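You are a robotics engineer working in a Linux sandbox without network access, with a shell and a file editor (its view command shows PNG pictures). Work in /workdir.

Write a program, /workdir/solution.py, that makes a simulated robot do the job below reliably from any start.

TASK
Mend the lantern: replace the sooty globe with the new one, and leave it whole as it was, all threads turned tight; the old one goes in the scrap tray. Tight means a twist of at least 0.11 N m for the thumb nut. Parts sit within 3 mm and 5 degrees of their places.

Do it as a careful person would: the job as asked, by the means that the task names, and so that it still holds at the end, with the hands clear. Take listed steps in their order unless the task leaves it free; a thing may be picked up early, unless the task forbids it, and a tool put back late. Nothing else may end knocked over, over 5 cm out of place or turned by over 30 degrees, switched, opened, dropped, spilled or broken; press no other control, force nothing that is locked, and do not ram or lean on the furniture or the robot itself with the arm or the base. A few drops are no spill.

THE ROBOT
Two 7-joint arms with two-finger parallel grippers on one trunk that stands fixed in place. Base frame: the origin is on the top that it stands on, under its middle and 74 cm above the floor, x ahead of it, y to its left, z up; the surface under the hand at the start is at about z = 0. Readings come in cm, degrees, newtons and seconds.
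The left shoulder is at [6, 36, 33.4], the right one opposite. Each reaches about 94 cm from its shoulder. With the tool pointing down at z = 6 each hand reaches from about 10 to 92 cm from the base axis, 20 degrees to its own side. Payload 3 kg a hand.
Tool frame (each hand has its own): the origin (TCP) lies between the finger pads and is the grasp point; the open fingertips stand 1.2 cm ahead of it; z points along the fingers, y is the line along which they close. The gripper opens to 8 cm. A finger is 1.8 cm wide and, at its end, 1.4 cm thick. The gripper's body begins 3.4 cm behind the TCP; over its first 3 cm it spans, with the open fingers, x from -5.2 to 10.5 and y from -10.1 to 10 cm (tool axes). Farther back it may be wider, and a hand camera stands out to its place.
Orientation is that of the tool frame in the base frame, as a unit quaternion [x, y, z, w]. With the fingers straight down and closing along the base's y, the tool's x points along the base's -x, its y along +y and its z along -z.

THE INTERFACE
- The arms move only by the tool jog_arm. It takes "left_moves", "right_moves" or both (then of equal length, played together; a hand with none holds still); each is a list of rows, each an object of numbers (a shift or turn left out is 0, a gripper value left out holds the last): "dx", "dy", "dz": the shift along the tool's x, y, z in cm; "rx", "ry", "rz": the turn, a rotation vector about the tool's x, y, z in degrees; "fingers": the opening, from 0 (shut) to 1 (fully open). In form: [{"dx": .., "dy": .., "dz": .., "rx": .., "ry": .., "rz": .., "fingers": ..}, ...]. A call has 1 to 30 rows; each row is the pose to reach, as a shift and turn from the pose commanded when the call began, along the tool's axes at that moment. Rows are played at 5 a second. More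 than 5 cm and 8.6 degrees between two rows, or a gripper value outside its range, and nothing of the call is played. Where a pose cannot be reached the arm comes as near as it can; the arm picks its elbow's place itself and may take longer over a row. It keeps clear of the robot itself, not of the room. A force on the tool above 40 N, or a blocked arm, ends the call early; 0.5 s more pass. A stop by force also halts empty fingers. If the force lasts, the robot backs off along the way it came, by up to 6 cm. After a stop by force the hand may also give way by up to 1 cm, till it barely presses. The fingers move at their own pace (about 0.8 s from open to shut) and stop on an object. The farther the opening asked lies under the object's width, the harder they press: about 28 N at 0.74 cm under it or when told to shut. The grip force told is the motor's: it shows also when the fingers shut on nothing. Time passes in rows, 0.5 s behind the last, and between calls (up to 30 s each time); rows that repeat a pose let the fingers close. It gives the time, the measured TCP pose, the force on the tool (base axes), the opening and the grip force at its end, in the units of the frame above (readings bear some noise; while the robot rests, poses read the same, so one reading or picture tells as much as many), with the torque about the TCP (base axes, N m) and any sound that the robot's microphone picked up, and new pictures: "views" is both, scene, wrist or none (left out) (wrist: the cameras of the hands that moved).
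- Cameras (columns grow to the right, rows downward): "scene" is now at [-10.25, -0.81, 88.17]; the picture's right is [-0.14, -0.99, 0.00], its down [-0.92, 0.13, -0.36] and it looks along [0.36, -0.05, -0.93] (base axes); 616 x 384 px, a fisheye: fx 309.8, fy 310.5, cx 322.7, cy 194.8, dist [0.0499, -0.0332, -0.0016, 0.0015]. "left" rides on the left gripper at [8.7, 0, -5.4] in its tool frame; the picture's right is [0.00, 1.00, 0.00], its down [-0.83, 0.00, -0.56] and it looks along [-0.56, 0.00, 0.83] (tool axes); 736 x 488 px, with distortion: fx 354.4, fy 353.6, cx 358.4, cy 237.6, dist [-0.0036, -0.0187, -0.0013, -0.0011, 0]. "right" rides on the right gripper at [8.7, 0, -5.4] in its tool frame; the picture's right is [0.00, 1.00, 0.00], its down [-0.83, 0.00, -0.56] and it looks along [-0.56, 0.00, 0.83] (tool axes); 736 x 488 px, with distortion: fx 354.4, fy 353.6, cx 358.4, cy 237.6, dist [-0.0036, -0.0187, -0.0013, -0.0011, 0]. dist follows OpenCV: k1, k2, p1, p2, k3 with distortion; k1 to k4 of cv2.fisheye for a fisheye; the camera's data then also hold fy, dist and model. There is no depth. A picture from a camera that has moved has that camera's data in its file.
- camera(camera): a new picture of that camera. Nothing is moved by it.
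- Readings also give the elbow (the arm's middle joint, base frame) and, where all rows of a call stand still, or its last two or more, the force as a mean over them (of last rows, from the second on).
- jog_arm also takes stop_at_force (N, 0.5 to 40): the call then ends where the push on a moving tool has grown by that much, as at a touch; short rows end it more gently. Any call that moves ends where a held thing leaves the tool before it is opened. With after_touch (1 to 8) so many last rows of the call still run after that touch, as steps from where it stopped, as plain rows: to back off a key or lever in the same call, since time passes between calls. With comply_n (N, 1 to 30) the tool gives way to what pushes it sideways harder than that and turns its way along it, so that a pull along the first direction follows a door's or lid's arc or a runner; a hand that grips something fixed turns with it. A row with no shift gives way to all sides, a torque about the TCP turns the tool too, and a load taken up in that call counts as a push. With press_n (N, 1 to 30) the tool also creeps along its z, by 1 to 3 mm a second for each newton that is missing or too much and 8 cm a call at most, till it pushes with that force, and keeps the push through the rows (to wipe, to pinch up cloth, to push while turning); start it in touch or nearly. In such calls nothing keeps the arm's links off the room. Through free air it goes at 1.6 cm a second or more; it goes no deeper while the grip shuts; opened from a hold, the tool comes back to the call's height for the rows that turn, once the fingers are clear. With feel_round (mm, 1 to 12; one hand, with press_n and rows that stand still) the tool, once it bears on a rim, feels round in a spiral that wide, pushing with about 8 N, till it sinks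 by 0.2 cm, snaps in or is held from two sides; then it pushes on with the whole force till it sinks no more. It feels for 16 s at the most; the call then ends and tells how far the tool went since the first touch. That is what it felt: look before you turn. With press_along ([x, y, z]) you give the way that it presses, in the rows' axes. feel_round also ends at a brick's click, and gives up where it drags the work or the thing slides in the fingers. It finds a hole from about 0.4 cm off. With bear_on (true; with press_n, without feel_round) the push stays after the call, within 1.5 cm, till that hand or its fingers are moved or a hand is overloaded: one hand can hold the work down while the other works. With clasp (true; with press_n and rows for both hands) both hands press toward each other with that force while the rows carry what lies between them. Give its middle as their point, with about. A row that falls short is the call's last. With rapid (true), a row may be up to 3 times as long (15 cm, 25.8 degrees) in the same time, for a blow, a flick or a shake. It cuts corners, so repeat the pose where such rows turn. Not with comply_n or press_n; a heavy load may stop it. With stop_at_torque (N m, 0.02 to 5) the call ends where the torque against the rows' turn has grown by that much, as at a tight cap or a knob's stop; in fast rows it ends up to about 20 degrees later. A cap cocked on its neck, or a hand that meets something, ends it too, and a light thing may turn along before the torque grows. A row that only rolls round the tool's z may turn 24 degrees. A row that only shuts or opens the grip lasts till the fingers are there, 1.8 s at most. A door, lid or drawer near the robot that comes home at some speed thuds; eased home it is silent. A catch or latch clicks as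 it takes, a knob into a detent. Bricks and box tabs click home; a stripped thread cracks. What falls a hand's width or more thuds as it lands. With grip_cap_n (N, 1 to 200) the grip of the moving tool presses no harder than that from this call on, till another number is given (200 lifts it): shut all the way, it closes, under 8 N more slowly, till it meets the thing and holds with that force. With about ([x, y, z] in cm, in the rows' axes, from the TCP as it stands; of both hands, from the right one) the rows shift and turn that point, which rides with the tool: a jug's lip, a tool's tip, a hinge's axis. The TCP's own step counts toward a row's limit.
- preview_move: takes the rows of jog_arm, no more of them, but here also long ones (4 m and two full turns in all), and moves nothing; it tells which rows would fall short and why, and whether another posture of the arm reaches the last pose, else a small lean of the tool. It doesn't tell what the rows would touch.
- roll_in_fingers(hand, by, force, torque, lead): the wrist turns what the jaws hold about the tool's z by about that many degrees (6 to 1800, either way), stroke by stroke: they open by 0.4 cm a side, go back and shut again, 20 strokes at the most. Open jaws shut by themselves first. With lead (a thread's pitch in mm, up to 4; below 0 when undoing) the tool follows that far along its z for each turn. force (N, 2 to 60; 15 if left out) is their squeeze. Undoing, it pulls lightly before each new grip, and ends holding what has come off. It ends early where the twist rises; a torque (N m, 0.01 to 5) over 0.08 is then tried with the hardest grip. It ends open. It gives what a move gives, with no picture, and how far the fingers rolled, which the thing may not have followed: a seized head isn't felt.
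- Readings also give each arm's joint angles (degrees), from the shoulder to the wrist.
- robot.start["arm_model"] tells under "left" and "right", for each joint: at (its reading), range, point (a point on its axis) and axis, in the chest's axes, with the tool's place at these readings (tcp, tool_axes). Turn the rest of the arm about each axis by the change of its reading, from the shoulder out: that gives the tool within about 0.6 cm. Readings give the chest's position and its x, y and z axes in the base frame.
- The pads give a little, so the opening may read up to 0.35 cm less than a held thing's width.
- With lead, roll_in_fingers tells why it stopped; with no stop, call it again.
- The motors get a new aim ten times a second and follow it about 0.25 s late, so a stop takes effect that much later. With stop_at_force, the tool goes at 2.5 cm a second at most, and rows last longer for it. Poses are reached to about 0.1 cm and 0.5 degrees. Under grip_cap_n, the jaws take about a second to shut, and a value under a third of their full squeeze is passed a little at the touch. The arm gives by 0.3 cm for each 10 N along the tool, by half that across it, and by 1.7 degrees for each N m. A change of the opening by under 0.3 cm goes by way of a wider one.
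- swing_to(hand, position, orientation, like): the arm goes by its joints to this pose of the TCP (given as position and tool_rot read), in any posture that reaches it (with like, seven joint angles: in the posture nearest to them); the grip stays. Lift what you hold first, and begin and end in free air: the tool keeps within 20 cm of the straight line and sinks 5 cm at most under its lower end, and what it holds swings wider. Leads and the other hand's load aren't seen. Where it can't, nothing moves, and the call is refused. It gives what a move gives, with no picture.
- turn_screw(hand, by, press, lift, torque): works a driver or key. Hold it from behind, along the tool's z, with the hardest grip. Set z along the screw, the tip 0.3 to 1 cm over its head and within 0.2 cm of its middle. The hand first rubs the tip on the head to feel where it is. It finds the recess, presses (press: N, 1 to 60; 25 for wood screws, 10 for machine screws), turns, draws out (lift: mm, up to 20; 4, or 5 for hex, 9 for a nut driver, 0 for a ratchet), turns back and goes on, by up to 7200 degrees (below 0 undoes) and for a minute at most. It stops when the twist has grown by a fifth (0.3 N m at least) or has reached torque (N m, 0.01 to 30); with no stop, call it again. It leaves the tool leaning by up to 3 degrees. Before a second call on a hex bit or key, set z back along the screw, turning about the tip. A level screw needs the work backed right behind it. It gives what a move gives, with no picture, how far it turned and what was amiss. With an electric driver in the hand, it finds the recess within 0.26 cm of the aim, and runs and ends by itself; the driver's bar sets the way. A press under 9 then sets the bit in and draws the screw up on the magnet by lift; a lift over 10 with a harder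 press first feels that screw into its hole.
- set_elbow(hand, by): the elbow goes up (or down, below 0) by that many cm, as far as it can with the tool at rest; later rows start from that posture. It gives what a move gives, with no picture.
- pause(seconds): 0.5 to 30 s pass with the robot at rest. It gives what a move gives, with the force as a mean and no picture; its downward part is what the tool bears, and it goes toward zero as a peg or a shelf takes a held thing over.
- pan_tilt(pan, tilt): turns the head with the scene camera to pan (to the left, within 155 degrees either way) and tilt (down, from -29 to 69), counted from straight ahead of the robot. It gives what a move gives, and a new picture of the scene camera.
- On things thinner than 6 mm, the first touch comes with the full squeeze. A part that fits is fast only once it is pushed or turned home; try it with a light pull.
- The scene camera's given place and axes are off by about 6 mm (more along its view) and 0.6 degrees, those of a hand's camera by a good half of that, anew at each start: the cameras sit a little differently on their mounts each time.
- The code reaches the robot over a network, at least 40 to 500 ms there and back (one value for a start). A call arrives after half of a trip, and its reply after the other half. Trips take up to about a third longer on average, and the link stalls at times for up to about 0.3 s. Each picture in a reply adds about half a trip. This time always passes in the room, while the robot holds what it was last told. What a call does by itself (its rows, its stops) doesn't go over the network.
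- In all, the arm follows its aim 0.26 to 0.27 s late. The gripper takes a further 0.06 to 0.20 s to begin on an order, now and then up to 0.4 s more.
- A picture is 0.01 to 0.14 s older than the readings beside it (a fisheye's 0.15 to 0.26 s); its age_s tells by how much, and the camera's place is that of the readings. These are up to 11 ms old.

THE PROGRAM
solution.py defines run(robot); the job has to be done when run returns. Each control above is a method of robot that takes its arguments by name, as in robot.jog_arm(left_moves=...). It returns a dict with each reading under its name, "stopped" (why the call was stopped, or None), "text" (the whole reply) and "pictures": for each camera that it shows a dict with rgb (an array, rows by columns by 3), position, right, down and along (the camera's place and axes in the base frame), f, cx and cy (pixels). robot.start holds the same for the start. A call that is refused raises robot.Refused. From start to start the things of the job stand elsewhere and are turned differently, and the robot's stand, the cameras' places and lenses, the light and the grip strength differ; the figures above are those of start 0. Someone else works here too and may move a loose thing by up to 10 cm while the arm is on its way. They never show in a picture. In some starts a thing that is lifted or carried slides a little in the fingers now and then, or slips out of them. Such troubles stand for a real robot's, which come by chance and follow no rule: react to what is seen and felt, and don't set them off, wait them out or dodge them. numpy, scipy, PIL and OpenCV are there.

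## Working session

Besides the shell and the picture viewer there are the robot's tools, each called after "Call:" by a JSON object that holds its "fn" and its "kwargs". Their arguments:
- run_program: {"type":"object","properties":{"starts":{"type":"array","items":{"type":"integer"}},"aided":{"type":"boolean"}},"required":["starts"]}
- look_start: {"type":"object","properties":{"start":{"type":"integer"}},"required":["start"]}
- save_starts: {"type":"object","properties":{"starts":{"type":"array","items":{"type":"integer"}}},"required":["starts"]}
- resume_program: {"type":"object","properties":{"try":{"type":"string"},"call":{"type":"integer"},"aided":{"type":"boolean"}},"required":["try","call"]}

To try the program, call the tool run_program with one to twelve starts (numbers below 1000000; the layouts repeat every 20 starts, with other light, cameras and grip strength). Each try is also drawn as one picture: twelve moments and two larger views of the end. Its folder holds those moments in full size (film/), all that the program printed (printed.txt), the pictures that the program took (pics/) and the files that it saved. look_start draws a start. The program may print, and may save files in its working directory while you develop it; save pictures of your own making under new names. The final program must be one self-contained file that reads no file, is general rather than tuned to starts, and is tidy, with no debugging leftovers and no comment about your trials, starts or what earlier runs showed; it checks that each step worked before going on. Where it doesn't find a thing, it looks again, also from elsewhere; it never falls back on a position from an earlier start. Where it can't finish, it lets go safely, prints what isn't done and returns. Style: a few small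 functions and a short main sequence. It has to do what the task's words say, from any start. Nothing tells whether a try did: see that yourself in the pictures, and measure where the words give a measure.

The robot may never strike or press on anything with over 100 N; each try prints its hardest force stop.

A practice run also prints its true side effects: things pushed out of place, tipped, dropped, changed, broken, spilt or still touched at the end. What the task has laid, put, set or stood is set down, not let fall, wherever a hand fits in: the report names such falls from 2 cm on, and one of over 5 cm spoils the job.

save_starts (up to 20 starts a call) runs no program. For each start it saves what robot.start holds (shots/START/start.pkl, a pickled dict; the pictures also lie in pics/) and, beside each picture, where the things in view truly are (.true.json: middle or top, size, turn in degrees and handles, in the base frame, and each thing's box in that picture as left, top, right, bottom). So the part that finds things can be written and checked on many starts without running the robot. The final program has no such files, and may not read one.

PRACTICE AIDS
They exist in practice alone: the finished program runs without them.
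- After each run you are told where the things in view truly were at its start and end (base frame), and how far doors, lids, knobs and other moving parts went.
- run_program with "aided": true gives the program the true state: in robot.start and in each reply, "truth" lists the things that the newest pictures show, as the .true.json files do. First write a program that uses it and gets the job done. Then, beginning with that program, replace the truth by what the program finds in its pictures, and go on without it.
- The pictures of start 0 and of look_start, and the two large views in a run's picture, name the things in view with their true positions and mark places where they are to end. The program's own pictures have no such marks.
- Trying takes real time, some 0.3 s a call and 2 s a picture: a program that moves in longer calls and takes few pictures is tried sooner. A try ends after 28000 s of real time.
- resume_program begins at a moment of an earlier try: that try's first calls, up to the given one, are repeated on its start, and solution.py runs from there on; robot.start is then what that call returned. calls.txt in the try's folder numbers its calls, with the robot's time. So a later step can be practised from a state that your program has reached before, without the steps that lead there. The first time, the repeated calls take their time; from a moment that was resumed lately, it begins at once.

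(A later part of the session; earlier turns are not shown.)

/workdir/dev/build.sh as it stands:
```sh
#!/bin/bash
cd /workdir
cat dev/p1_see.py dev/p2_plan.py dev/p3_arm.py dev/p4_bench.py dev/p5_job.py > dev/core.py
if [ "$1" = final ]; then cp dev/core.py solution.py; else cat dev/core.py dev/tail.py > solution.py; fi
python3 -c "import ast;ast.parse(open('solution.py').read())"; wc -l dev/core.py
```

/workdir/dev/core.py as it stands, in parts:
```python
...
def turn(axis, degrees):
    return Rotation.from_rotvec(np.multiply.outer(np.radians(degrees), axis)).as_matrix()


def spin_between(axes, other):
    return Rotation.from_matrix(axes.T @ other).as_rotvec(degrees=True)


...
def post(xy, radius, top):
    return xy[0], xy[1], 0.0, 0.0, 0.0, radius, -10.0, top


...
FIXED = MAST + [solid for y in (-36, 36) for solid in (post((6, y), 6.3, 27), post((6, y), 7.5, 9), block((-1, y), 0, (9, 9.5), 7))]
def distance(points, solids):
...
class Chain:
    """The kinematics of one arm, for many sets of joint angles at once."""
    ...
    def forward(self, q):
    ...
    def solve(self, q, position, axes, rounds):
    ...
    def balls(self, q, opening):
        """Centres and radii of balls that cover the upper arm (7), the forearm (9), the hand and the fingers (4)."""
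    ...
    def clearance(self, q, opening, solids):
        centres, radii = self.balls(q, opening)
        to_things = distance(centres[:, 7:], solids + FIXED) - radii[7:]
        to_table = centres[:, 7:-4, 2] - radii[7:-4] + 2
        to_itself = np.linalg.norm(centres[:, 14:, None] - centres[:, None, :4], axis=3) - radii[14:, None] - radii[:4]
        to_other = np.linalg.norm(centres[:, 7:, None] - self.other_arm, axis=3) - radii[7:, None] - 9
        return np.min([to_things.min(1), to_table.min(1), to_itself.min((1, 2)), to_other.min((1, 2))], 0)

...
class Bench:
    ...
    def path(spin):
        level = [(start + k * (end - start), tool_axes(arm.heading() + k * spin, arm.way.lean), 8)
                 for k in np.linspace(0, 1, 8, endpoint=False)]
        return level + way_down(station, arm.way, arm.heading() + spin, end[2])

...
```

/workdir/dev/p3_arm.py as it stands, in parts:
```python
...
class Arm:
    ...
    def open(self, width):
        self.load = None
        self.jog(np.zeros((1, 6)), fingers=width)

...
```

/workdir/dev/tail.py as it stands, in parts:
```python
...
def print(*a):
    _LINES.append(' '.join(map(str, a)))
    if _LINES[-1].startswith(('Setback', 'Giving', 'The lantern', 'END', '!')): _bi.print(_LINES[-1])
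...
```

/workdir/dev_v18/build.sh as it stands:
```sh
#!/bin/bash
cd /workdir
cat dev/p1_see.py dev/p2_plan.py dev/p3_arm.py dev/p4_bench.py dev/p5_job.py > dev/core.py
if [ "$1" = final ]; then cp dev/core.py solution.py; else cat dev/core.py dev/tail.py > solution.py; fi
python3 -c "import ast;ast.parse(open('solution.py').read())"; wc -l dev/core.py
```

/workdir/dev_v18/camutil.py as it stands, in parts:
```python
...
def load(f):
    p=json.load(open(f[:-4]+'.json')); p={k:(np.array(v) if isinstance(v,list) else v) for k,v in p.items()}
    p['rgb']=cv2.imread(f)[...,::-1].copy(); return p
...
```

```bash
cd /workdir; cat dev/tail.py dev/x3.py; ls /tmp/*.py; cat /tmp/mc2.py
```

```text
# ======== dev logging
import pickle as _pk, sys as _sys, time as _time
np.set_printoptions(suppress=True, precision=2, linewidth=250)
_NAMES = {'lantern': 'gas lantern', 'nut': 'thumb nut', 'tray': 'scrap tray'}
_LOG = dict(views=[], events=[], moves=[]); _STATE = dict(clock=0, truth={}, calls=0)
import builtins as _bi
_LINES = []
def print(*a):
    _LINES.append(' '.join(map(str, a)))
    if _LINES[-1].startswith(('Setback', 'Giving', 'The lantern', 'END', '!')): _bi.print(_LINES[-1])
class _Robot:
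    def __init__(self, r): self._r = r; self.start = r.start; self.Refused = r.Refused
    def __getattr__(self, k):
        def call(**kw):
            _STATE['calls'] += 1
            try: rep = getattr(self._r, k)(**kw)
            except self.Refused as e:
                print('   refused', k, e); raise
            _STATE['clock'] = rep.get('clock', _STATE['clock'])
            if rep.get('pictures') and k == 'camera':
                T = {}
                for o in rep.get('truth') or []: T.setdefault(o['name'], o)
                _STATE['truth'] = T
                for pic in rep['pictures'].values():
                    pic['id'] = len(_LOG['views']); pic['call'] = _STATE['calls']; pic['truth'] = T; pic['camera'] = kw['camera']
                    q = dict(pic); q['rgb'] = cv2.imencode('.png', pic['rgb'])[1]; _LOG['views'].append(q)
            elif k in ('jog_arm', 'swing_to'):
                n = kw.get('hand') or ('left' if 'left_moves' in kw else 'right')
                f = _sys._getframe(1); names = []
                while f and len(names) < 4:
                    if f.f_code.co_name not in ('jog', 'glide', 'move', '<module>', 'carry_out', 'run', '_run', '<genexpr>', '_run_code'): names.append(f.f_code.co_name)
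                    f = f.f_back
                x = [l for l in rep['text'].split('\n') if not l.startswith(('left_', 'right_', 'chest', 'head pan', 'clock')) and 'joints allow' not in l]
                g = lambda key: np.array(rep[f'{n}_{key}'])
                _LOG['moves'].append((_STATE['calls'], n, k, names[:2], g('joint angles'), g('position'), g('tool_rot'), kw))
                if any('leant' in l or 'blocked' in l or 'passed its limit' in l for l in x): print('! contact', _STATE['calls'], names[:2], g('position'), [l[:60] for l in x if 'so far' not in l])
                x = [l for l in x if 'so far' not in l]
                print(f"{_STATE['calls']:3d} {rep['clock']:6.1f} {n[0]} {'<'.join(names[:2]):24s} p{g('position')} F{g('force')} Mz{g('moment')[2]} w{g('width')} g{g('grasp_force')} q7 {g('joint angles')[6]:.0f}", ' | '.join(x)[:160])
            elif k == 'preview_move' and not rep['text'].startswith('every'): print('   preview', rep['text'][:200])
            return rep
        return call
def _true(view, name):
    o = view.picture.get('truth', {}).get(_NAMES.get(name, name))
    if not o: return None
    if 'foot_top_z' not in o: return np.array([*o['top'][:2], 0])
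    return np.array([*o['centre'][:2], o['centre'][2] - o['size'][2] / 2])
_fit = fit
def fit(views, things, *a, **kw):
    m0 = views[0].mount.copy()
    poses, seen = _fit(views, things, *a, **kw)
    _LOG['events'].append(('fit', [v.picture['id'] for v in views], m0, things, (a, kw), poses, seen, _sys._getframe(2).f_code.co_name))
    for t, p, s in zip(things, poses, seen):
        tr = _true(views[-1], t[0]); o = views[-1].picture['truth'].get(_NAMES.get(t[0], t[0]), {})
        print(f"        fit {_sys._getframe(2).f_code.co_name} v{[v.picture['id'] for v in views]} {t[0]} {p} seen {s:.2f}", '' if tr is None else f"err {p[:3] - tr} tilt {o.get('tilt')} yaw {o.get('yaw')}")
    if kw: print('        mount', views[0].mount)
    return poses, seen
_sight, _scan_round, _scan_panel = Bench.sight, scan_round, scan_panel
def scan_round(*a):
    s = _scan_round(*a); _STATE['score'] = s.max(); return s
def scan_panel(*a):
    s = _scan_panel(*a); _STATE['score'] = s[0].max(); return s
def _sight2(self, view, name):
    before = ({k: v.copy() for k, v in self.place.items()}, dict(self.heading))
    ok = _sight(self, view, name); tr = _true(view, name)
    _LOG['events'].append(('sight', view.picture['id'], view.mount.copy(), name, before, ok, self.place.get(name), _STATE['score']))
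    print(f"      sight v{view.picture['id']} call {view.picture['call']} {name} {ok} score {_STATE['score']:.2f} {self.place.get(name)} lie {self.tilt.get(name)} {self.heading.get(name)}", '' if tr is None else f"true {tr} tilt {view.picture['truth'][_NAMES.get(name, name)].get('tilt')}")
    return ok
Bench.sight = _sight2
_options = options
def options(bench, ways, stations):
    out = _options(bench, ways, stations)
    print('   options', stations[0][0], [(a.name, w.lean, w.rock) for a, w in out], [round(bench.room(*out[0], t, p), 1) for t, p in stations] if out else '')
    return out
_match = match_silhouette
def match_silhouette(*a):
    m = _match(*a); print(f'        match {a[1]} {m[0]:.2f}', *m[1:]); return m
_snug = snug_up
def snug_up(bench, arm):
    def truth():
        T = arm.view().picture['truth']
        if T:
            l, n = T['gas lantern'], T['thumb nut']
            print('     TRUTH', l['centre'], l['yaw'], 'nut', n['centre'], n['yaw'], 'rel', (n['yaw'] - l['yaw'] + 180) % 360 - 180)
    truth(); ok = _snug(bench, arm); truth()
    return ok
_run = run
def run(robot):
    t0 = _time.time()
    try: _LOG['model'] = {k: robot.start[k] for k in ('arm_model', 'chest position')}; _run(_Robot(robot))
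    finally:
        _pk.dump(_LOG, open('log.pkl', 'wb')); print('END clock', _STATE['clock'], 'calls', _STATE['calls'], 'views', len(_LOG['views']), 'cpu', round(_time.process_time()))
        open('log.txt', 'w').write('\n'.join(_LINES) + '\n')

def _tip(bench, name, again=False):
    part = PARTS[name]
    opening = min(2 * part.radius + 2, 8) if name != 'hood' else 5.5
    hs = np.array([bench.heading[name] + 180]) if again else np.random.default_rng(_STATE['calls']).uniform(0, 360, 6)
    arm = reach_for(bench, name, [Way(LEAN_UP, opening, -35 if name == 'hood' else LEAN_DOWN, hs)])
    if not arm: return print('! no way to tip', name)
    close_in(arm, bench.place[name] + grip_offset(bench, name) + (0.3 * UP if name == 'hood' else 0))
    arm.close_on(name, again); arm.load = name; place = bench.place.pop(name)
    arm.move(arm.aim[0] + UP * 2.5); arm.move(arm.aim[0], tool_axes(arm.heading(), arm.way.rock))
    arm.glide(at(arm.aim[0], 1.7), step=0.2, stop_at_force=2)
    let_go(bench, arm, place)
    _report(bench, arm, name, 'tipped'); arm.rise()
def _report(bench, arm, name, what):
    t = _STATE['truth'].get(_NAMES.get(name, name), {})
    print('!', what, name, 'seen as', bench.place.get(name), bench.tilt[name], bench.heading.get(name), 'true', t.get('centre'), t.get('tilt'), 'clock', _STATE['clock'])
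_turn_over = turn_over
def turn_over(bench, arm, name, lean):
    _turn_over(bench, arm, name, lean); _report(bench, arm, name, f'turned to {lean}')
def _limits(bench):
    arm = bench.arms[0]; arm.way = Way(0); arm.load = 'nut'; arm.grip = 1.8
    spot = next(free_spots(bench, arm)); arm.load = None
    arm.way = Way(30, 4.6, -42); print('! go', go_over(bench, arm, None, spot + UP * 4))
    arm.move(spot + UP * 8); arm.open(4.6)
    for lean in (-28, -35, -42):
        arm.glide(spot + UP * 7, tool_axes(arm.heading(), lean)); arm.glide(spot + UP * 1.6, step=0.2, stop_at_force=2)
        print('! lean', lean, 'z', arm.position[2], arm.stopped, arm.force, arm.moment); arm.glide(spot + UP * 7)
    arm.glide(spot + UP * 7, tool_axes(arm.heading(), 30)); arm.rise()
def _safe(f, bench, name, *a):
    for _ in range(3):
        try:
            free_hands(bench); find(bench, name); return f(bench, name, *a)
        except Setback as e: print('Setback', e)
def _exp(robot):
    bench = Bench(robot); find(bench)
    for name in ("sooty globe", "hood", "nut"): bench.note(name, at(bench.place["lantern"], PARTS[name].seat))
    find(bench, "new globe"); look_over(bench, None)
    if LIMITS: _limits(bench)
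    carry_out(bench, take_off, 'nut'); carry_out(bench, take_off, 'hood')
    _safe(put_right, bench, 'new globe')
    for name in ('nut', 'hood', 'new globe'):
        _safe(_tip, bench, name)
        if name == 'nut' and bench.tilt[name] == 90: _safe(_tip, bench, name, True)
        arm = _safe(fetch, bench, name)
        if arm: _report(bench, arm, name, 'fetched')
    withdraw(bench)
LIMITS = True
_run = _exp
/tmp/core12.py
/tmp/crop.py
/tmp/drops.py
/tmp/lie.py
/tmp/mc.py
/tmp/mc2.py
/tmp/ovl2.py
/tmp/slide.py
/tmp/t.py
/tmp/t1.py
/tmp/t2.py
/tmp/t3.py
/tmp/vw.py
/tmp/yaw.py
import sys,re; sys.path.insert(0,'dev')
from core import *
import pickle,json,time
N={'gas lantern':'lantern','thumb nut':'nut','scrap tray':'tray'}
B={}
def bench(s):
    if s not in B:
        class R: start=pickle.load(open(f'shots/{s}/start.pkl','rb'))
        b=Bench(R); v=View(R.start['pictures']['scene']); b.overview=v
        T={N.get(o['name'],o['name']):o for o in json.load(open(f'shots/{s}/pics/000_scene.true.json'))['things']}
        b.sight(v,'leaflet')
        for n in ('lantern','tray'): b.place[n]=at(T[n].get('centre',T[n].get('top')),0); b.heading[n]=T[n]['yaw']
        B[s]=b
    return B[s]
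if __name__=='__main__':
  rows=[l for l in open('/tmp/mc1.txt') if 'NONE' in l][int(sys.argv[1])::2]
  for l in rows:
    s,name,tilt,p,h=re.match(r'(\d+) (.*) (\d+) NONE \[(.*?)\] (\d+)',l).groups()
    b=bench(int(s)); p=at([float(x) for x in p.split()],0); tilt=int(tilt); part=PARTS[name]
    b.place[name]=p; b.tilt[name]=tilt; b.heading[name]=float(h)
    z={'nut':1.8,'hood':3.6,'new globe':3.6 if tilt else 5.2}[name]
    opening = min(2 * part.radius + 2, 8) if tilt else part.opening
    out=[max(b.room(a,Way(lean,opening),name,at(p,z)) for a in b.arms) for lean in (-25,0,25,50)]
    print(name,tilt,' '.join(l.split()[-3:]),np.round(out,1),'OK' if max(out)>-5 else 'STILL',flush=True)
    del b.place[name]
```

```bash
cd /workdir; grep -n "contact\|Setback\|^!" runs/020_start5/log.txt | head -30; sed -n '/^26[0-9] /,/^27[3-4] /p' runs/020_start5/log.txt | cut -c1-260 | head -50
```

```text
64:! go True
69:! lean -28 z 1.61 False [-0.7  0.3 -0.7] [-0.01  0.02  0.  ]
73:! lean -35 z 1.67 False [-0.1  0.6 -0.1] [0.01 0.01 0.01]
77:! lean -42 z 2.72 True [-1.  -0.3  2.4] [ 0.17 -0.04  0.04]
290:! tipped nut seen as [34.69 10.15  0.  ] 90 107.0 true [34.7, 10.1, 1.3] 90 clock 471.3
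329:! tipped nut seen as [34.8  10.08  0.  ] 180 0.0 true [34.8, 10.1, 0.8] 180 clock 508.8
352:! contact 271 ['turn_over', 'turn_over'] [35.17 10.24  3.58] ['the left wrist leant on something, up to 41 N', 'stopped in row 13 (left hand): the arm was blocked (hand on ']
354:Setback the left hand was stopped on its way
356:Setback there is no free place on the table
358:Setback there is no free place on the table
360:Setback there is no free place on the table
362:Setback there is no free place on the table
364:Setback there is no free place on the table
366:Setback there is no free place on the table
368:Setback there is no free place on the table
370:Setback there is no free place on the table
372:Setback there is no free place on the table
374:Setback there is no free place on the table
376:Setback there is no free place on the table
378:Setback there is no free place on the table
380:Setback there is no free place on the table
382:Setback there is no free place on the table
260  519.9 l approach<reach_for       p[34.8  10.07 35.98] F[-0.6 -0.2 -0.2] Mz0.02 w7.96 g0.0 q7 -21 
        fit examine v[40] nut [34.75 10.12  0.    0.    0.  ] seen 1.00 err [-0.05  0.02 -0.05] tilt 180 yaw -148.0
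      sight v40 call 261 nut True score 0.71 [34.75 10.12  0.  ] lie 0 0.0 true [34.8  10.1   0.05] tilt 180
262  522.8 l approach<reach_for       p[34.67 10.19 21.06] F[-0.3 -0.9 -0.6] Mz0.02 w7.96 g0.0 q7 -22 
        fit examine v[41] nut [34.78 10.17  0.    0.    0.  ] seen 0.91 err [-0.02  0.07 -0.05] tilt 180 yaw -148.0
      sight v41 call 263 nut True score 0.89 [34.78 10.17  0.  ] lie 0 0.0 true [34.8  10.1   0.05] tilt 180
264  525.6 l approach<reach_for       p[34.87 10.33  6.14] F[ 0.   0.4 -0.6] Mz0.0 w7.96 g0.0 q7 -26 
        fit examine v[42] nut [34.86 10.17  0.    0.    0.  ] seen 0.44 err [ 0.06  0.07 -0.05] tilt 180 yaw -148.0
        match nut 0.54 [34.87 10.16  0.  ] 0 0.0
        match nut 0.40 [34.83  9.9   0.  ] 90 73.0
        match nut 0.65 [34.84 10.11  0.  ] 180 0.0
      sight v42 call 265 nut True score 1.00 [34.84 10.11  0.  ] lie 180 0.0 true [34.8  10.1   0.05] tilt 180
266  528.2 l open<close_in            p[34.86 10.34  6.15] F[-0.6  0.4 -0.7] Mz0.0 w4.59 g0.0 q7 -26 
267  529.3 l close_in<put_right       p[34.81 10.06  4.67] F[ 0.3 -0.1 -0.3] Mz0.01 w4.59 g0.1 q7 -26 
268  531.9 l close_in<put_right       p[34.87 10.1   1.73] F[-0.5 -0.7 -0.5] Mz-0.02 w4.59 g0.1 q7 -26 
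269  533.5 l close_on<put_right       p[34.87 10.1   1.74] F[-0.1 -0.5  0.3] Mz0.0 w2.47 g21.3 q7 -26 
270  535.1 l turn_over<turn_over      p[34.82 10.    3.23] F[-0.2  0.1  0.7] Mz0.01 w2.47 g21.0 q7 -26 
! contact 271 ['turn_over', 'turn_over'] [35.17 10.24  3.58] ['the left wrist leant on something, up to 41 N', 'stopped in row 13 (left hand): the arm was blocked (hand on ']
271  538.8 l turn_over<turn_over      p[35.17 10.24  3.58] F[ 0.6  0.  -0.4] Mz0.01 w2.47 g20.6 q7 -79 the left wrist leant on something, up to 41 N | stopped in row 13 (left hand): the arm was blocked (hand on something outside); the commanded pose is now the
Setback the left hand was stopped on its way
   options lantern [('right', 0, None)] [np.float64(5.8)]
Setback there is no free place on the table
   options lantern [('right', 0, None)] [np.float64(5.8)]
Setback there is no free place on the table
   options lantern [('right', 0, None)] [np.float64(5.8)]
Setback there is no free place on the table
   options lantern [('right', 0, None)] [np.float64(5.8)]
Setback there is no free place on the table
   options lantern [('right', 0, None)] [np.float64(5.8)]
Setback there is no free place on the table
   options lantern [('right', 0, None)] [np.float64(5.8)]
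Setback there is no free place on the table
   options lantern [('right', 0, None)] [np.float64(5.8)]
Setback there is no free place on the table
   options lantern [('right', 0, None)] [np.float64(5.8)]
Setback there is no free place on the table
   options lantern [('right', 0, None)] [np.float64(5.8)]
Setback there is no free place on the table
   options lantern [('right', 0, None)] [np.float64(5.8)]
Setback there is no free place on the table
   options lantern [('right', 0, None)] [np.float64(5.8)]
Setback there is no free place on the table
   options lantern [('right', 0, None)] [np.float64(5.8)]
Setback there is no free place on the table
   options lantern [('right', 0, None)] [np.float64(5.8)]
Setback there is no free place on the table
   options lantern [('right', 0, None)] [np.float64(5.8)]
Setback there is no free place on the table
   options lantern [('right', 0, None)] [np.float64(5.8)]
   options lantern [('right', 0, None)] [np.float64(5.8)]
```

```bash
cd /workdir; python3 - <<'E'
import pickle,numpy as np
np.set_printoptions(suppress=True,precision=1,linewidth=200)
L=pickle.load(open('runs/020_start5/log.pkl','rb'))
print(L['model']['arm_model']['left']['range'], L['model']['arm_model']['right']['range'])
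for m in L['moves']:
    if 255<=m[0]<=275: print(m[0],m[1],m[2],m[3],m[4],m[5])
E
cat runs/020_start5/calls.txt | sed -n 268,274p | cut -c1-300; ls runs/020_start5 runs/020_start5/film
```

```text
[[-164.0, 164.0], [-99.0, 99.0], [-164.0, 164.0], [6.0, 174.0], [-164.0, 164.0], [-33.0, 179.0], [-209.0, 119.0]] [[-164.0, 164.0], [-99.0, 99.0], [-164.0, 164.0], [6.0, 174.0], [-164.0, 164.0], [-33.0, 179.0], [-209.0, 119.0]]
255 left jog_arm ['rise', '_tip'] [ 96.1   0.  -44.4 115.8 -17.2 111.2 -20.4] [34.6 10.6 36.1]
256 left jog_arm ['open', 'free_hands'] [ 96.1   0.1 -44.4 115.8 -17.2 111.3 -20.4] [34.6 10.5 36. ]
257 left jog_arm ['open', 'reach_for'] [ 96.1   0.1 -44.4 115.8 -17.2 111.3 -20.4] [34.6 10.5 36.1]
258 left swing_to ['swing', 'go_over'] [ 95.7   1.5 -44.5 114.6 -16.2 111.4 -20.6] [34.8 10.1 36. ]
260 left jog_arm ['approach', 'reach_for'] [ 95.7   1.5 -44.5 114.6 -16.2 111.3 -20.6] [34.8 10.1 36. ]
262 left jog_arm ['approach', 'reach_for'] [ 92.8  15.4 -43.4 124.9  -9.2  90.  -22.2] [34.7 10.2 21.1]
264 left jog_arm ['approach', 'reach_for'] [ 85.5  35.8 -35.1 124.7   0.9  72.1 -25.6] [34.9 10.3  6.1]
266 left jog_arm ['open', 'close_in'] [ 85.6  35.7 -35.2 124.8   0.9  72.1 -25.6] [34.9 10.3  6.2]
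267 left jog_arm ['close_in', 'put_right'] [ 84.6  37.9 -33.9 123.7   1.9  71.1 -25.6] [34.8 10.1  4.7]
268 left jog_arm ['close_in', 'put_right'] [ 83.9  42.4 -32.7 122.4   4.2  68.4 -26.4] [34.9 10.1  1.7]
269 left jog_arm ['close_on', 'put_right'] [ 83.9  42.4 -32.7 122.4   4.2  68.4 -26.4] [34.9 10.1  1.7]
270 left jog_arm ['turn_over', 'turn_over'] [ 84.5  40.2 -33.4 123.    3.2  69.8 -26. ] [34.8 10.   3.2]
271 left jog_arm ['turn_over', 'turn_over'] [-20.4  42.4  56.9 161.8  30.9 -31.8 -79.3] [35.2 10.2  3.6]
268 531.9 s jog_arm
269 533.5 s jog_arm
270 535.1 s jog_arm
271 538.8 s jog_arm
runs/020_start5:
calls.txt
film
film.png
log.pkl
log.txt
pics
printed.txt
solution.py

runs/020_start5/film:
00_0s.png
01_18s.png
02_39s.png
03_73s.png
04_100s.png
05_135s.png
06_169s.png
07_210s.png
08_262s.png
09_348s.png
10_436s.png
11_539s.png
```

```bash
cd /workdir; dev/build.sh >/dev/null; cat > /tmp/pol.py <<'E'
import sys; sys.path.insert(0,'dev')
from core import *
import pickle
np.set_printoptions(suppress=True,precision=0,linewidth=200)
for run in sys.argv[1:]:
  L=pickle.load(open(f'runs/{run}/log.pkl','rb'))
  ch={n:Chain(L['model']['arm_model'][n],np.array(L['model']['chest position'])) for n in ('left','right')}
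  last={}
  for m in L['moves']:
    call,n,k,names,q,p,quat,kw=m
    if k=='jog_arm' and n in last:
        q0=last[n][4]; c=ch[n]
        t0,r0=c.forward(q0[None])[:2]; t1,r1=c.forward(q[None])[:2]
        sp=spin_between(r0[0],r1[0])
        if np.abs(q-q0)[:6].max()>22:
            out=[]
            for N in (4,30):
              qq=q0[None]
              for s in np.linspace(0,1,N+1)[1:]:
                qq,ok=c.solve(qq,t0[0]+s*(t1[0]-t0[0]),r0[0]@turn(sp,s),5)
              out.append(qq[0])
            e=lambda x:c.forward(x[None])[2][0,3]
            if np.linalg.norm(e(out[1])-e(q))>3 or 'turn_over' in names or '_tip' in names: print(call,n[0],names[0],q0,'->',q,'model',out[1]-q,'elbow err',e(out[1])-e(q), 'elb z',e(q0)[2].round(),e(q)[2].round())
    last[n]=m
E
python3 /tmp/pol.py 020_start5 020_start0 020_start14 | cut -c1-220
```

```text
77 r roll [ 85.  18. -11. 115.   4.  48.  53.] -> [  54.   19.   22.  114.   -9.   48. -180.] model [  88.   56. -113.   -6.   84.   38.  298.] elbow err [-27.   9. -19.] elb z 61.0 61.0
81 r roll [  54.   18.   22.  115.   -9.   48. -180.] -> [ 89.  18. -15. 115.   6.  48.  89.] model [ -81.   65.  111.   -6.  -87.   45. -298.] elbow err [ 27.  -5. -23.] elb z 61.0 61.0
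86 r roll [ 89.  18. -14. 114.   6.  49.  89.] -> [  55.   18.   21.  114.   -8.   49. -179.] model [  87.   62. -116.   -6.   88.   43.  298.] elbow err [-27.  10. -22.] elb z 61.0 61.0
89 r roll [  55.   18.   21.  114.   -8.   49. -179.] -> [ 87.  18. -13. 114.   5.  49.  90.] model [ -79.   65.  109.   -6.  -86.   45. -299.] elbow err [ 27.  -5. -23.] elb z 61.0 61.0
94 r roll [ 87.  18. -13. 114.   5.  49.  90.] -> [  54.   18.   22.  114.   -9.   49. -179.] model [  88.   61. -117.   -6.   88.   42.  298.] elbow err [-27.  10. -21.] elb z 61.0 61.0
98 r roll [  54.   18.   22.  114.   -9.   49. -179.] -> [ 89.  18. -15. 114.   6.  49.  89.] model [ -81.   66.  111.   -6.  -88.   45. -298.] elbow err [ 27.  -5. -23.] elb z 61.0 61.0
103 r roll [ 89.  18. -14. 114.   6.  49.  89.] -> [  53.   19.   23.  114.  -10.   50. -178.] model [  88.   62. -118.   -6.   89.   42.  298.] elbow err [-27.  10. -22.] elb z 61.0 61.0
107 r roll [  53.   19.   23.  114.  -10.   50. -179.] -> [ 88.  18. -14. 114.   6.  49.  89.] model [ -80.   66.  111.   -6.  -87.   45. -298.] elbow err [ 27.  -4. -23.] elb z 61.0 61.0
112 r roll [ 88.  18. -14. 114.   6.  49.  89.] -> [  53.   19.   24.  114.  -10.   49. -178.] model [  89.   62. -119.   -6.   89.   42.  298.] elbow err [-27.  10. -22.] elb z 61.0 61.0
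115 r roll [  53.   19.   24.  114.  -10.   50. -179.] -> [ 87.  18. -13. 114.   5.  49.  89.] model [ -78.   66.  110.   -6.  -87.   46. -298.] elbow err [ 27.  -4. -23.] elb z 61.0 61.0
121 r roll [ 87.  18. -13. 114.   5.  49.  89.] -> [  52.   19.   25.  113.  -10.   50. -179.] model [  90.   61. -120.   -6.   89.   42.  298.] elbow err [-27.  10. -21.] elb z 61.0 61.0
125 r roll [  51.   19.   25.  113.  -10.   50. -179.] -> [ 86.  18. -11. 114.   5.  49.  89.] model [ -77.   67.  109.   -6.  -87.   46. -298.] elbow err [ 27.  -4. -24.] elb z 61.0 61.0
131 r roll [ 86.  18. -11. 114.   5.  49.  89.] -> [  53.   19.   24.  114.  -10.   49. -179.] model [  89.   62. -119.   -6.   89.   42.  298.] elbow err [-27.  10. -21.] elb z 61.0 61.0
135 r roll [  53.   19.   24.  114.  -10.   49. -179.] -> [ 85.  18. -11. 113.   4.  49.  90.] model [ -76.   66.  108.   -6.  -86.   46. -299.] elbow err [ 27.  -4. -23.] elb z 61.0 61.0
141 r roll [ 85.  18. -11. 113.   4.  49.  90.] -> [  52.   19.   24.  113.  -10.   50. -180.] model [  89.   60. -118.   -6.   88.   41.  299.] elbow err [-27.  10. -21.] elb z 61.0 61.0
144 r roll [  52.   19.   24.  113.  -10.   50. -180.] -> [ 85.  18. -11. 113.   4.  50.  90.] model [ -76.   67.  108.   -6.  -87.   46. -299.] elbow err [ 27.  -4. -23.] elb z 61.0 61.0
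149 r roll [ 85.  18. -11. 113.   4.  49.  90.] -> [  50.   19.   26.  113.  -11.   50. -178.] model [  91.   60. -121.   -6.   90.   41.  298.] elbow err [-28.  10. -21.] elb z 61.0 61.0
152 r roll [  50.   19.   26.  113.  -11.   50. -178.] -> [ 84.  18.  -9. 114.   3.  49.  89.] model [ -74.   67.  107.   -6.  -86.   47. -298.] elbow err [ 27.  -4. -24.] elb z 61.0 61.0
227 l _tip [102.  48. -50. 126.  14.  69. -40.] -> [  62.   16.  -17.  151.  120.   22. -149.] model [ 2.  0. -2.  0. -0.  0.  0.] elbow err [-0. -0. -0.] elb z 51.0 62.0
231 l let_go [  61.   11.  -17.  153.  115.   19. -144.] -> [ 99.  40. -47. 127.   6.  70. -34.] model [-3. -2.  2.  0. -2. -0.  2.] elbow err [1. 1. 1.] elb z 63.0 54.0
233 l rise [ 99.  40. -47. 127.   6.  70. -34.] -> [119.  -3. -66. 118. -22. 111. -22.] model [ 1. -0. -1. -0. -0.  0.  0.] elbow err [ 0.  0. -0.] elb z 54.0 65.0
249 l _tip [ 96.  44. -44. 124.  11.  71. -33.] -> [  51.   16.   -6.  150.  127.   18. -152.] model [ 4.  0. -4.  0. -1.  1.  1.] elbow err [-0. -0. -0.] elb z 52.0 61.0
253 l let_go [  51.   11.   -5.  152.  123.   16. -148.] -> [ 88.  35. -38. 126.   1.  72. -27.] model [-2. -1.  2.  0. -2. -0.  1.] elbow err [1. 0. 0.] elb z 63.0 55.0
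255 l rise [ 88.  35. -38. 126.   1.  72. -27.] -> [ 96.   0. -44. 116. -17. 111. -20.] model [ 2.  0. -2. -0. -0.  0.  0.] elbow err [ 0.  0. -0.] elb z 55.0 65.0
271 l turn_over [ 84.  40. -33. 123.   3.  70. -26.] -> [-20.  42.  57. 162.  31. -32. -79.] model [-1.  2.  2. -1.  3. -1. -4.] elbow err [ 0.  1. -1.] elb z 53.0 54.0
80 l roll [  75.  -21.  -18.  161.  -10.   39. -140.] -> [ 36. -22.  24. 160.  14.  40.  82.] model [  97.  -53.  -99.   -6.  -84.   42. -291.] elbow err [ 32.  16. -22.] elb z 66.0 66.0
83 l roll [ 36. -22.  24. 161.  14.  40.  82.] -> [  81.  -22.  -24.  160.  -13.   41. -169.] model [-100.  -62.  100.   -7.   88.   51.  288.] elbow err [-29. -23. -27.] elb z 66.0 66.0
88 l roll [  81.  -22.  -24.  160.  -13.   41. -169.] -> [ 39. -22.  21. 160.  12.  41.  80.] model [  97.  -62.  -97.   -7.  -86.   50. -289.] elbow err [ 33.  15. -27.] elb z 66.0 66.0
91 l roll [ 39. -22.  21. 160.  12.  41.  80.] -> [  81.  -22.  -25.  160.  -14.   41. -170.] model [-99. -59. 100.  -7.  87.  48. 289.] elbow err [-29. -23. -25.] elb z 66.0 65.0
96 l roll [  81.  -22.  -24.  160.  -14.   41. -170.] -> [ 38. -22.  22. 160.  12.  41.  80.] model [  98.  -63.  -97.   -7.  -86.   51. -289.] elbow err [ 34.  15. -27.] elb z 65.0 66.0
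100 l roll [ 38. -22.  22. 160.  12.  41.  80.] -> [  82.  -22.  -26.  160.  -15.   41. -170.] model [-101.  -59.  101.   -7.   88.   48.  289.] elbow err [-30. -23. -25.] elb z 66.0 65.0
105 l roll [  82.  -22.  -26.  160.  -15.   41. -170.] -> [ 40. -22.  20. 160.  11.  41.  80.] model [  97.  -64.  -95.   -7.  -86.   52. -289.] elbow err [ 34.  15. -28.] elb z 65.0 66.0
108 l roll [ 40. -22.  20. 160.  11.  41.  80.] -> [  83.  -23.  -27.  160.  -15.   42. -170.] model [-102.  -59.  102.   -7.   88.   47.  288.] elbow err [-30. -23. -25.] elb z 66.0 65.0
113 l roll [  83.  -23.  -27.  160.  -15.   42. -169.] -> [ 40. -22.  19. 160.  11.  42.  80.] model [  97.  -65.  -94.   -7.  -86.   53. -289.] elbow err [ 34.  15. -29.] elb z 65.0 66.0
116 l roll [ 40. -22.  19. 160.  11.  42.  80.] -> [  82.  -23.  -26.  160.  -14.   42. -170.] model [-101.  -59.  101.   -7.   87.   47.  289.] elbow err [-29. -23. -25.] elb z 66.0 65.0
121 l roll [  82.  -23.  -26.  160.  -14.   42. -170.] -> [ 39. -22.  21. 160.  11.  42.  80.] model [  98.  -64.  -96.   -7.  -86.   52. -289.] elbow err [ 34.  15. -28.] elb z 65.0 66.0
125 l roll [ 39. -22.  21. 160.  12.  42.  80.] -> [  83.  -23.  -27.  160.  -16.   42. -169.] model [-102.  -59.  101.   -7.   88.   48.  288.] elbow err [-30. -24. -26.] elb z 66.0 65.0
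130 l roll [  83.  -23.  -27.  160.  -15.   42. -170.] -> [ 40. -22.  19. 160.  11.  42.  80.] model [  96.  -64.  -94.   -7.  -85.   52. -289.] elbow err [ 34.  15. -28.] elb z 65.0 66.0
134 l roll [ 40. -22.  19. 160.  11.  42.  80.] -> [  84.  -23.  -28.  159.  -16.   43. -170.] model [-103.  -57.  103.   -7.   87.   46.  289.] elbow err [-30. -24. -24.] elb z 66.0 65.0
139 l roll [  84.  -23.  -28.  159.  -16.   42. -169.] -> [ 41. -22.  19. 160.  10.  42.  79.] model [  97.  -67.  -93.   -7.  -86.   54. -288.] elbow err [ 34.  14. -29.] elb z 65.0 66.0
142 l roll [ 41. -22.  19. 160.  10.  42.  79.] -> [  84.  -23.  -28.  160.  -16.   42. -170.] model [-103.  -56.  103.   -6.   88.   45.  289.] elbow err [-30. -23. -24.] elb z 66.0 65.0
147 l roll [  84.  -24.  -28.  159.  -16.   43. -170.] -> [ 41. -22.  18. 160.  10.  42.  80.] model [  97.  -67.  -93.   -7.  -86.   54. -289.] elbow err [ 34.  14. -29.] elb z 65.0 66.0
151 l roll [ 41. -22.  18. 160.  10.  42.  80.] -> [  85.  -24.  -29.  159.  -17.   43. -170.] model [-104.  -55.  103.   -6.   88.   45.  289.] elbow err [-30. -24. -24.] elb z 66.0 65.0
209 r rise [ 35.  35.  48. 135.  -1.  26.  78.] -> [-26.  20. 115. 125.   8.  65.  85.] model [ 36. -40. -49.  -3.  35.  15. -26.] elbow err [-19.   3.  -0.] elb z 56.0 64.0
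285 l _tip [-23.  31.  22. 128.  38.  57.  31.] -> [ 80.  35. -55. 145. -27.  17. 118.] model [-1. -1.  1. -0. -2.  0.  0.] elbow err [0. 0. 0.] elb z 56.0 57.0
286 l _tip [ 80.  35. -55. 145. -27.  17. 118.] -> [ 84.  43. -54. 145.  -5.  12. 104.] model [ -6.  -5.   2.  -1. -21.   2.  15.] elbow err [2. 3. 2.] elb z 57.0 53.0
289 l let_go [ 93.  38. -64. 148.  -2.  18.  98.] -> [ 17.  26. -19. 127.  54.  72.  22.] model [ 1.  0. -1. -0.  0.  0. -0.] elbow err [ 0. -0. -0.] elb z 56.0 58.0
291 l rise [ 17.  26. -19. 127.  54.  72.  22.] -> [ 17.  -4. -21. 123.  40.  91.  49.] model [ 2. -0. -2.  0. -0. -0.  0.] elbow err [-0.  0. -0.] elb z 58.0 65.0
306 l turn_over [ 83.  44. -57. 139.  24.  35. 105.] -> [ 18.  25. -22. 140.  86.  59.  20.] model [ 1.  0. -1. -0.  0.  1. -0.] elbow err [ 0. -0. -0.] elb z 53.0 59.0
247 r _tip [ 77.  54. -15.  83. -34.  71. -47.] -> [  18.   47.   33.  105.   20.   34. -106.] model [-0.  0.  0.  0. -0. -0.  0.] elbow err [ 0. -0. -0.] elb z 45.0 50.0
251 r let_go [  17.   44.   34.  106.   20.   36. -105.] -> [ 74.  50. -10.  84. -38.  74. -46.] model [ 1.  0. -1.  0.  1. -0. -0.] elbow err [-0.  0. -0.] elb z 51.0 47.0
269 l turn_over [ 97.  41. -57. 143.  21.  30. 102.] -> [ 27.  24. -18. 140.  79.  59.  19.] model [ 2.  0. -2. -0.  1.  1. -0.] elbow err [-0. -1. -0.] elb z 54.0 59.0
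304 l _tip [ 52.  40.  -6. 104.  62.  66.  39.] -> [106.  47. -45. 110.   6.  41. 100.] model [-1. -0.  1.  0. -1. -0.  1.] elbow err [0. 0. 0.] elb z 52.0 51.0
308 l let_go [107.  46. -45. 110.   5.  42. 100.] -> [ 53.  39.  -7. 105.  62.  66.  40.] model [-0. -0.  0.  0. -0. -0.  0.] elbow err [0. 0. 0.] elb z 51.0 53.0
```

```bash
cd /workdir; cat > /tmp/t.py <<'E'
import sys; sys.path.insert(0,'dev')
from core import *
import pickle
np.set_printoptions(suppress=True,precision=1,linewidth=200)
L=pickle.load(open(f'runs/020_start5/log.pkl','rb'))
c=Chain(L['model']['arm_model']['left'],np.array(L['model']['chest position']))
q=[m for m in L['moves'] if m[0]==271][0][4]
ev=[e for e in L['events'] if e[0]=='sight'][-1]
print(ev[4])
P=ev[4][0]
cen,r=c.balls(q[None],4.6)
lan=P['lantern']
sol=[post(lan,5.5,7.5),post(lan,3.4,11.5),post(lan,1,20.8),post(lan,2.8,16.6)]
d=distance(cen[0],sol)-r
d2=distance(cen[0],FIXED)-r
for i in np.argsort(d)[:4]: print(i,cen[0,i],r[i],d[i].round(1))
for i in np.argsort(d2[7:])[:3]+7: print('fixed',i,cen[0,i],r[i],d2[i].round(1))
print(c.forward(q[None])[2][0], c.clearance(q[None],4.6,sol))
E
python3 /tmp/t.py; grep -n "options nut" runs/020_start5/log.txt | tail -3; python3 -c "
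from PIL import Image
im=Image.open('/workdir/runs/020_start5/film/11_539s.png'); print(im.size)"
```

```text
({'leaflet': array([59.5, -6. ,  0. ]), 'lantern': array([21.6, 22.6,  0. ]), 'tray': array([14.,  0.,  0.]), 'sooty globe': array([21.6, 22.6, 10.4]), 'hood': array([35. , -4.1,  0. ]), 'new globe': array([41.1, 23.1,  0. ]), 'nut': array([34.8, 10.2,  0. ])}, {'leaflet': np.int64(-96), 'tray': np.int64(100), 'lantern': 0.0, 'nut': 0.0, 'hood': 0.0, 'new globe': 0.0})
14 [23.4 17.4 21.4] 5.2 -0.7
30 [31.4 21.6  5.8] 2.5 1.8
15 [23.8 12.8 23.5] 5.2 4.2
31 [32.  19.3  8.6] 1.3 4.3
fixed 14 [23.4 17.4 21.4] 5.2 14.0
fixed 15 [23.8 12.8 23.5] 5.2 17.7
fixed 17 [26.7 11.1 10.6] 2.8 18.1
[[ 6.  36.  33.4]
 [ 6.  36.  33.4]
 [26.  43.4 56.7]
 [31.5 38.1 53.7]
 [23.4 17.4 21.4]
 [23.4 17.4 21.4]
 [33.6 14.3 12.6]] [-0.7]
263:   options nut [('left', 50, -28), ('right', 50, -28)] [np.float64(0.5)]
293:   options nut [('left', 50, -28)] [np.float64(0.2)]
332:   options nut [('left', 50, -28), ('right', 50, -28)] [np.float64(0.1)]
(640, 400)
```

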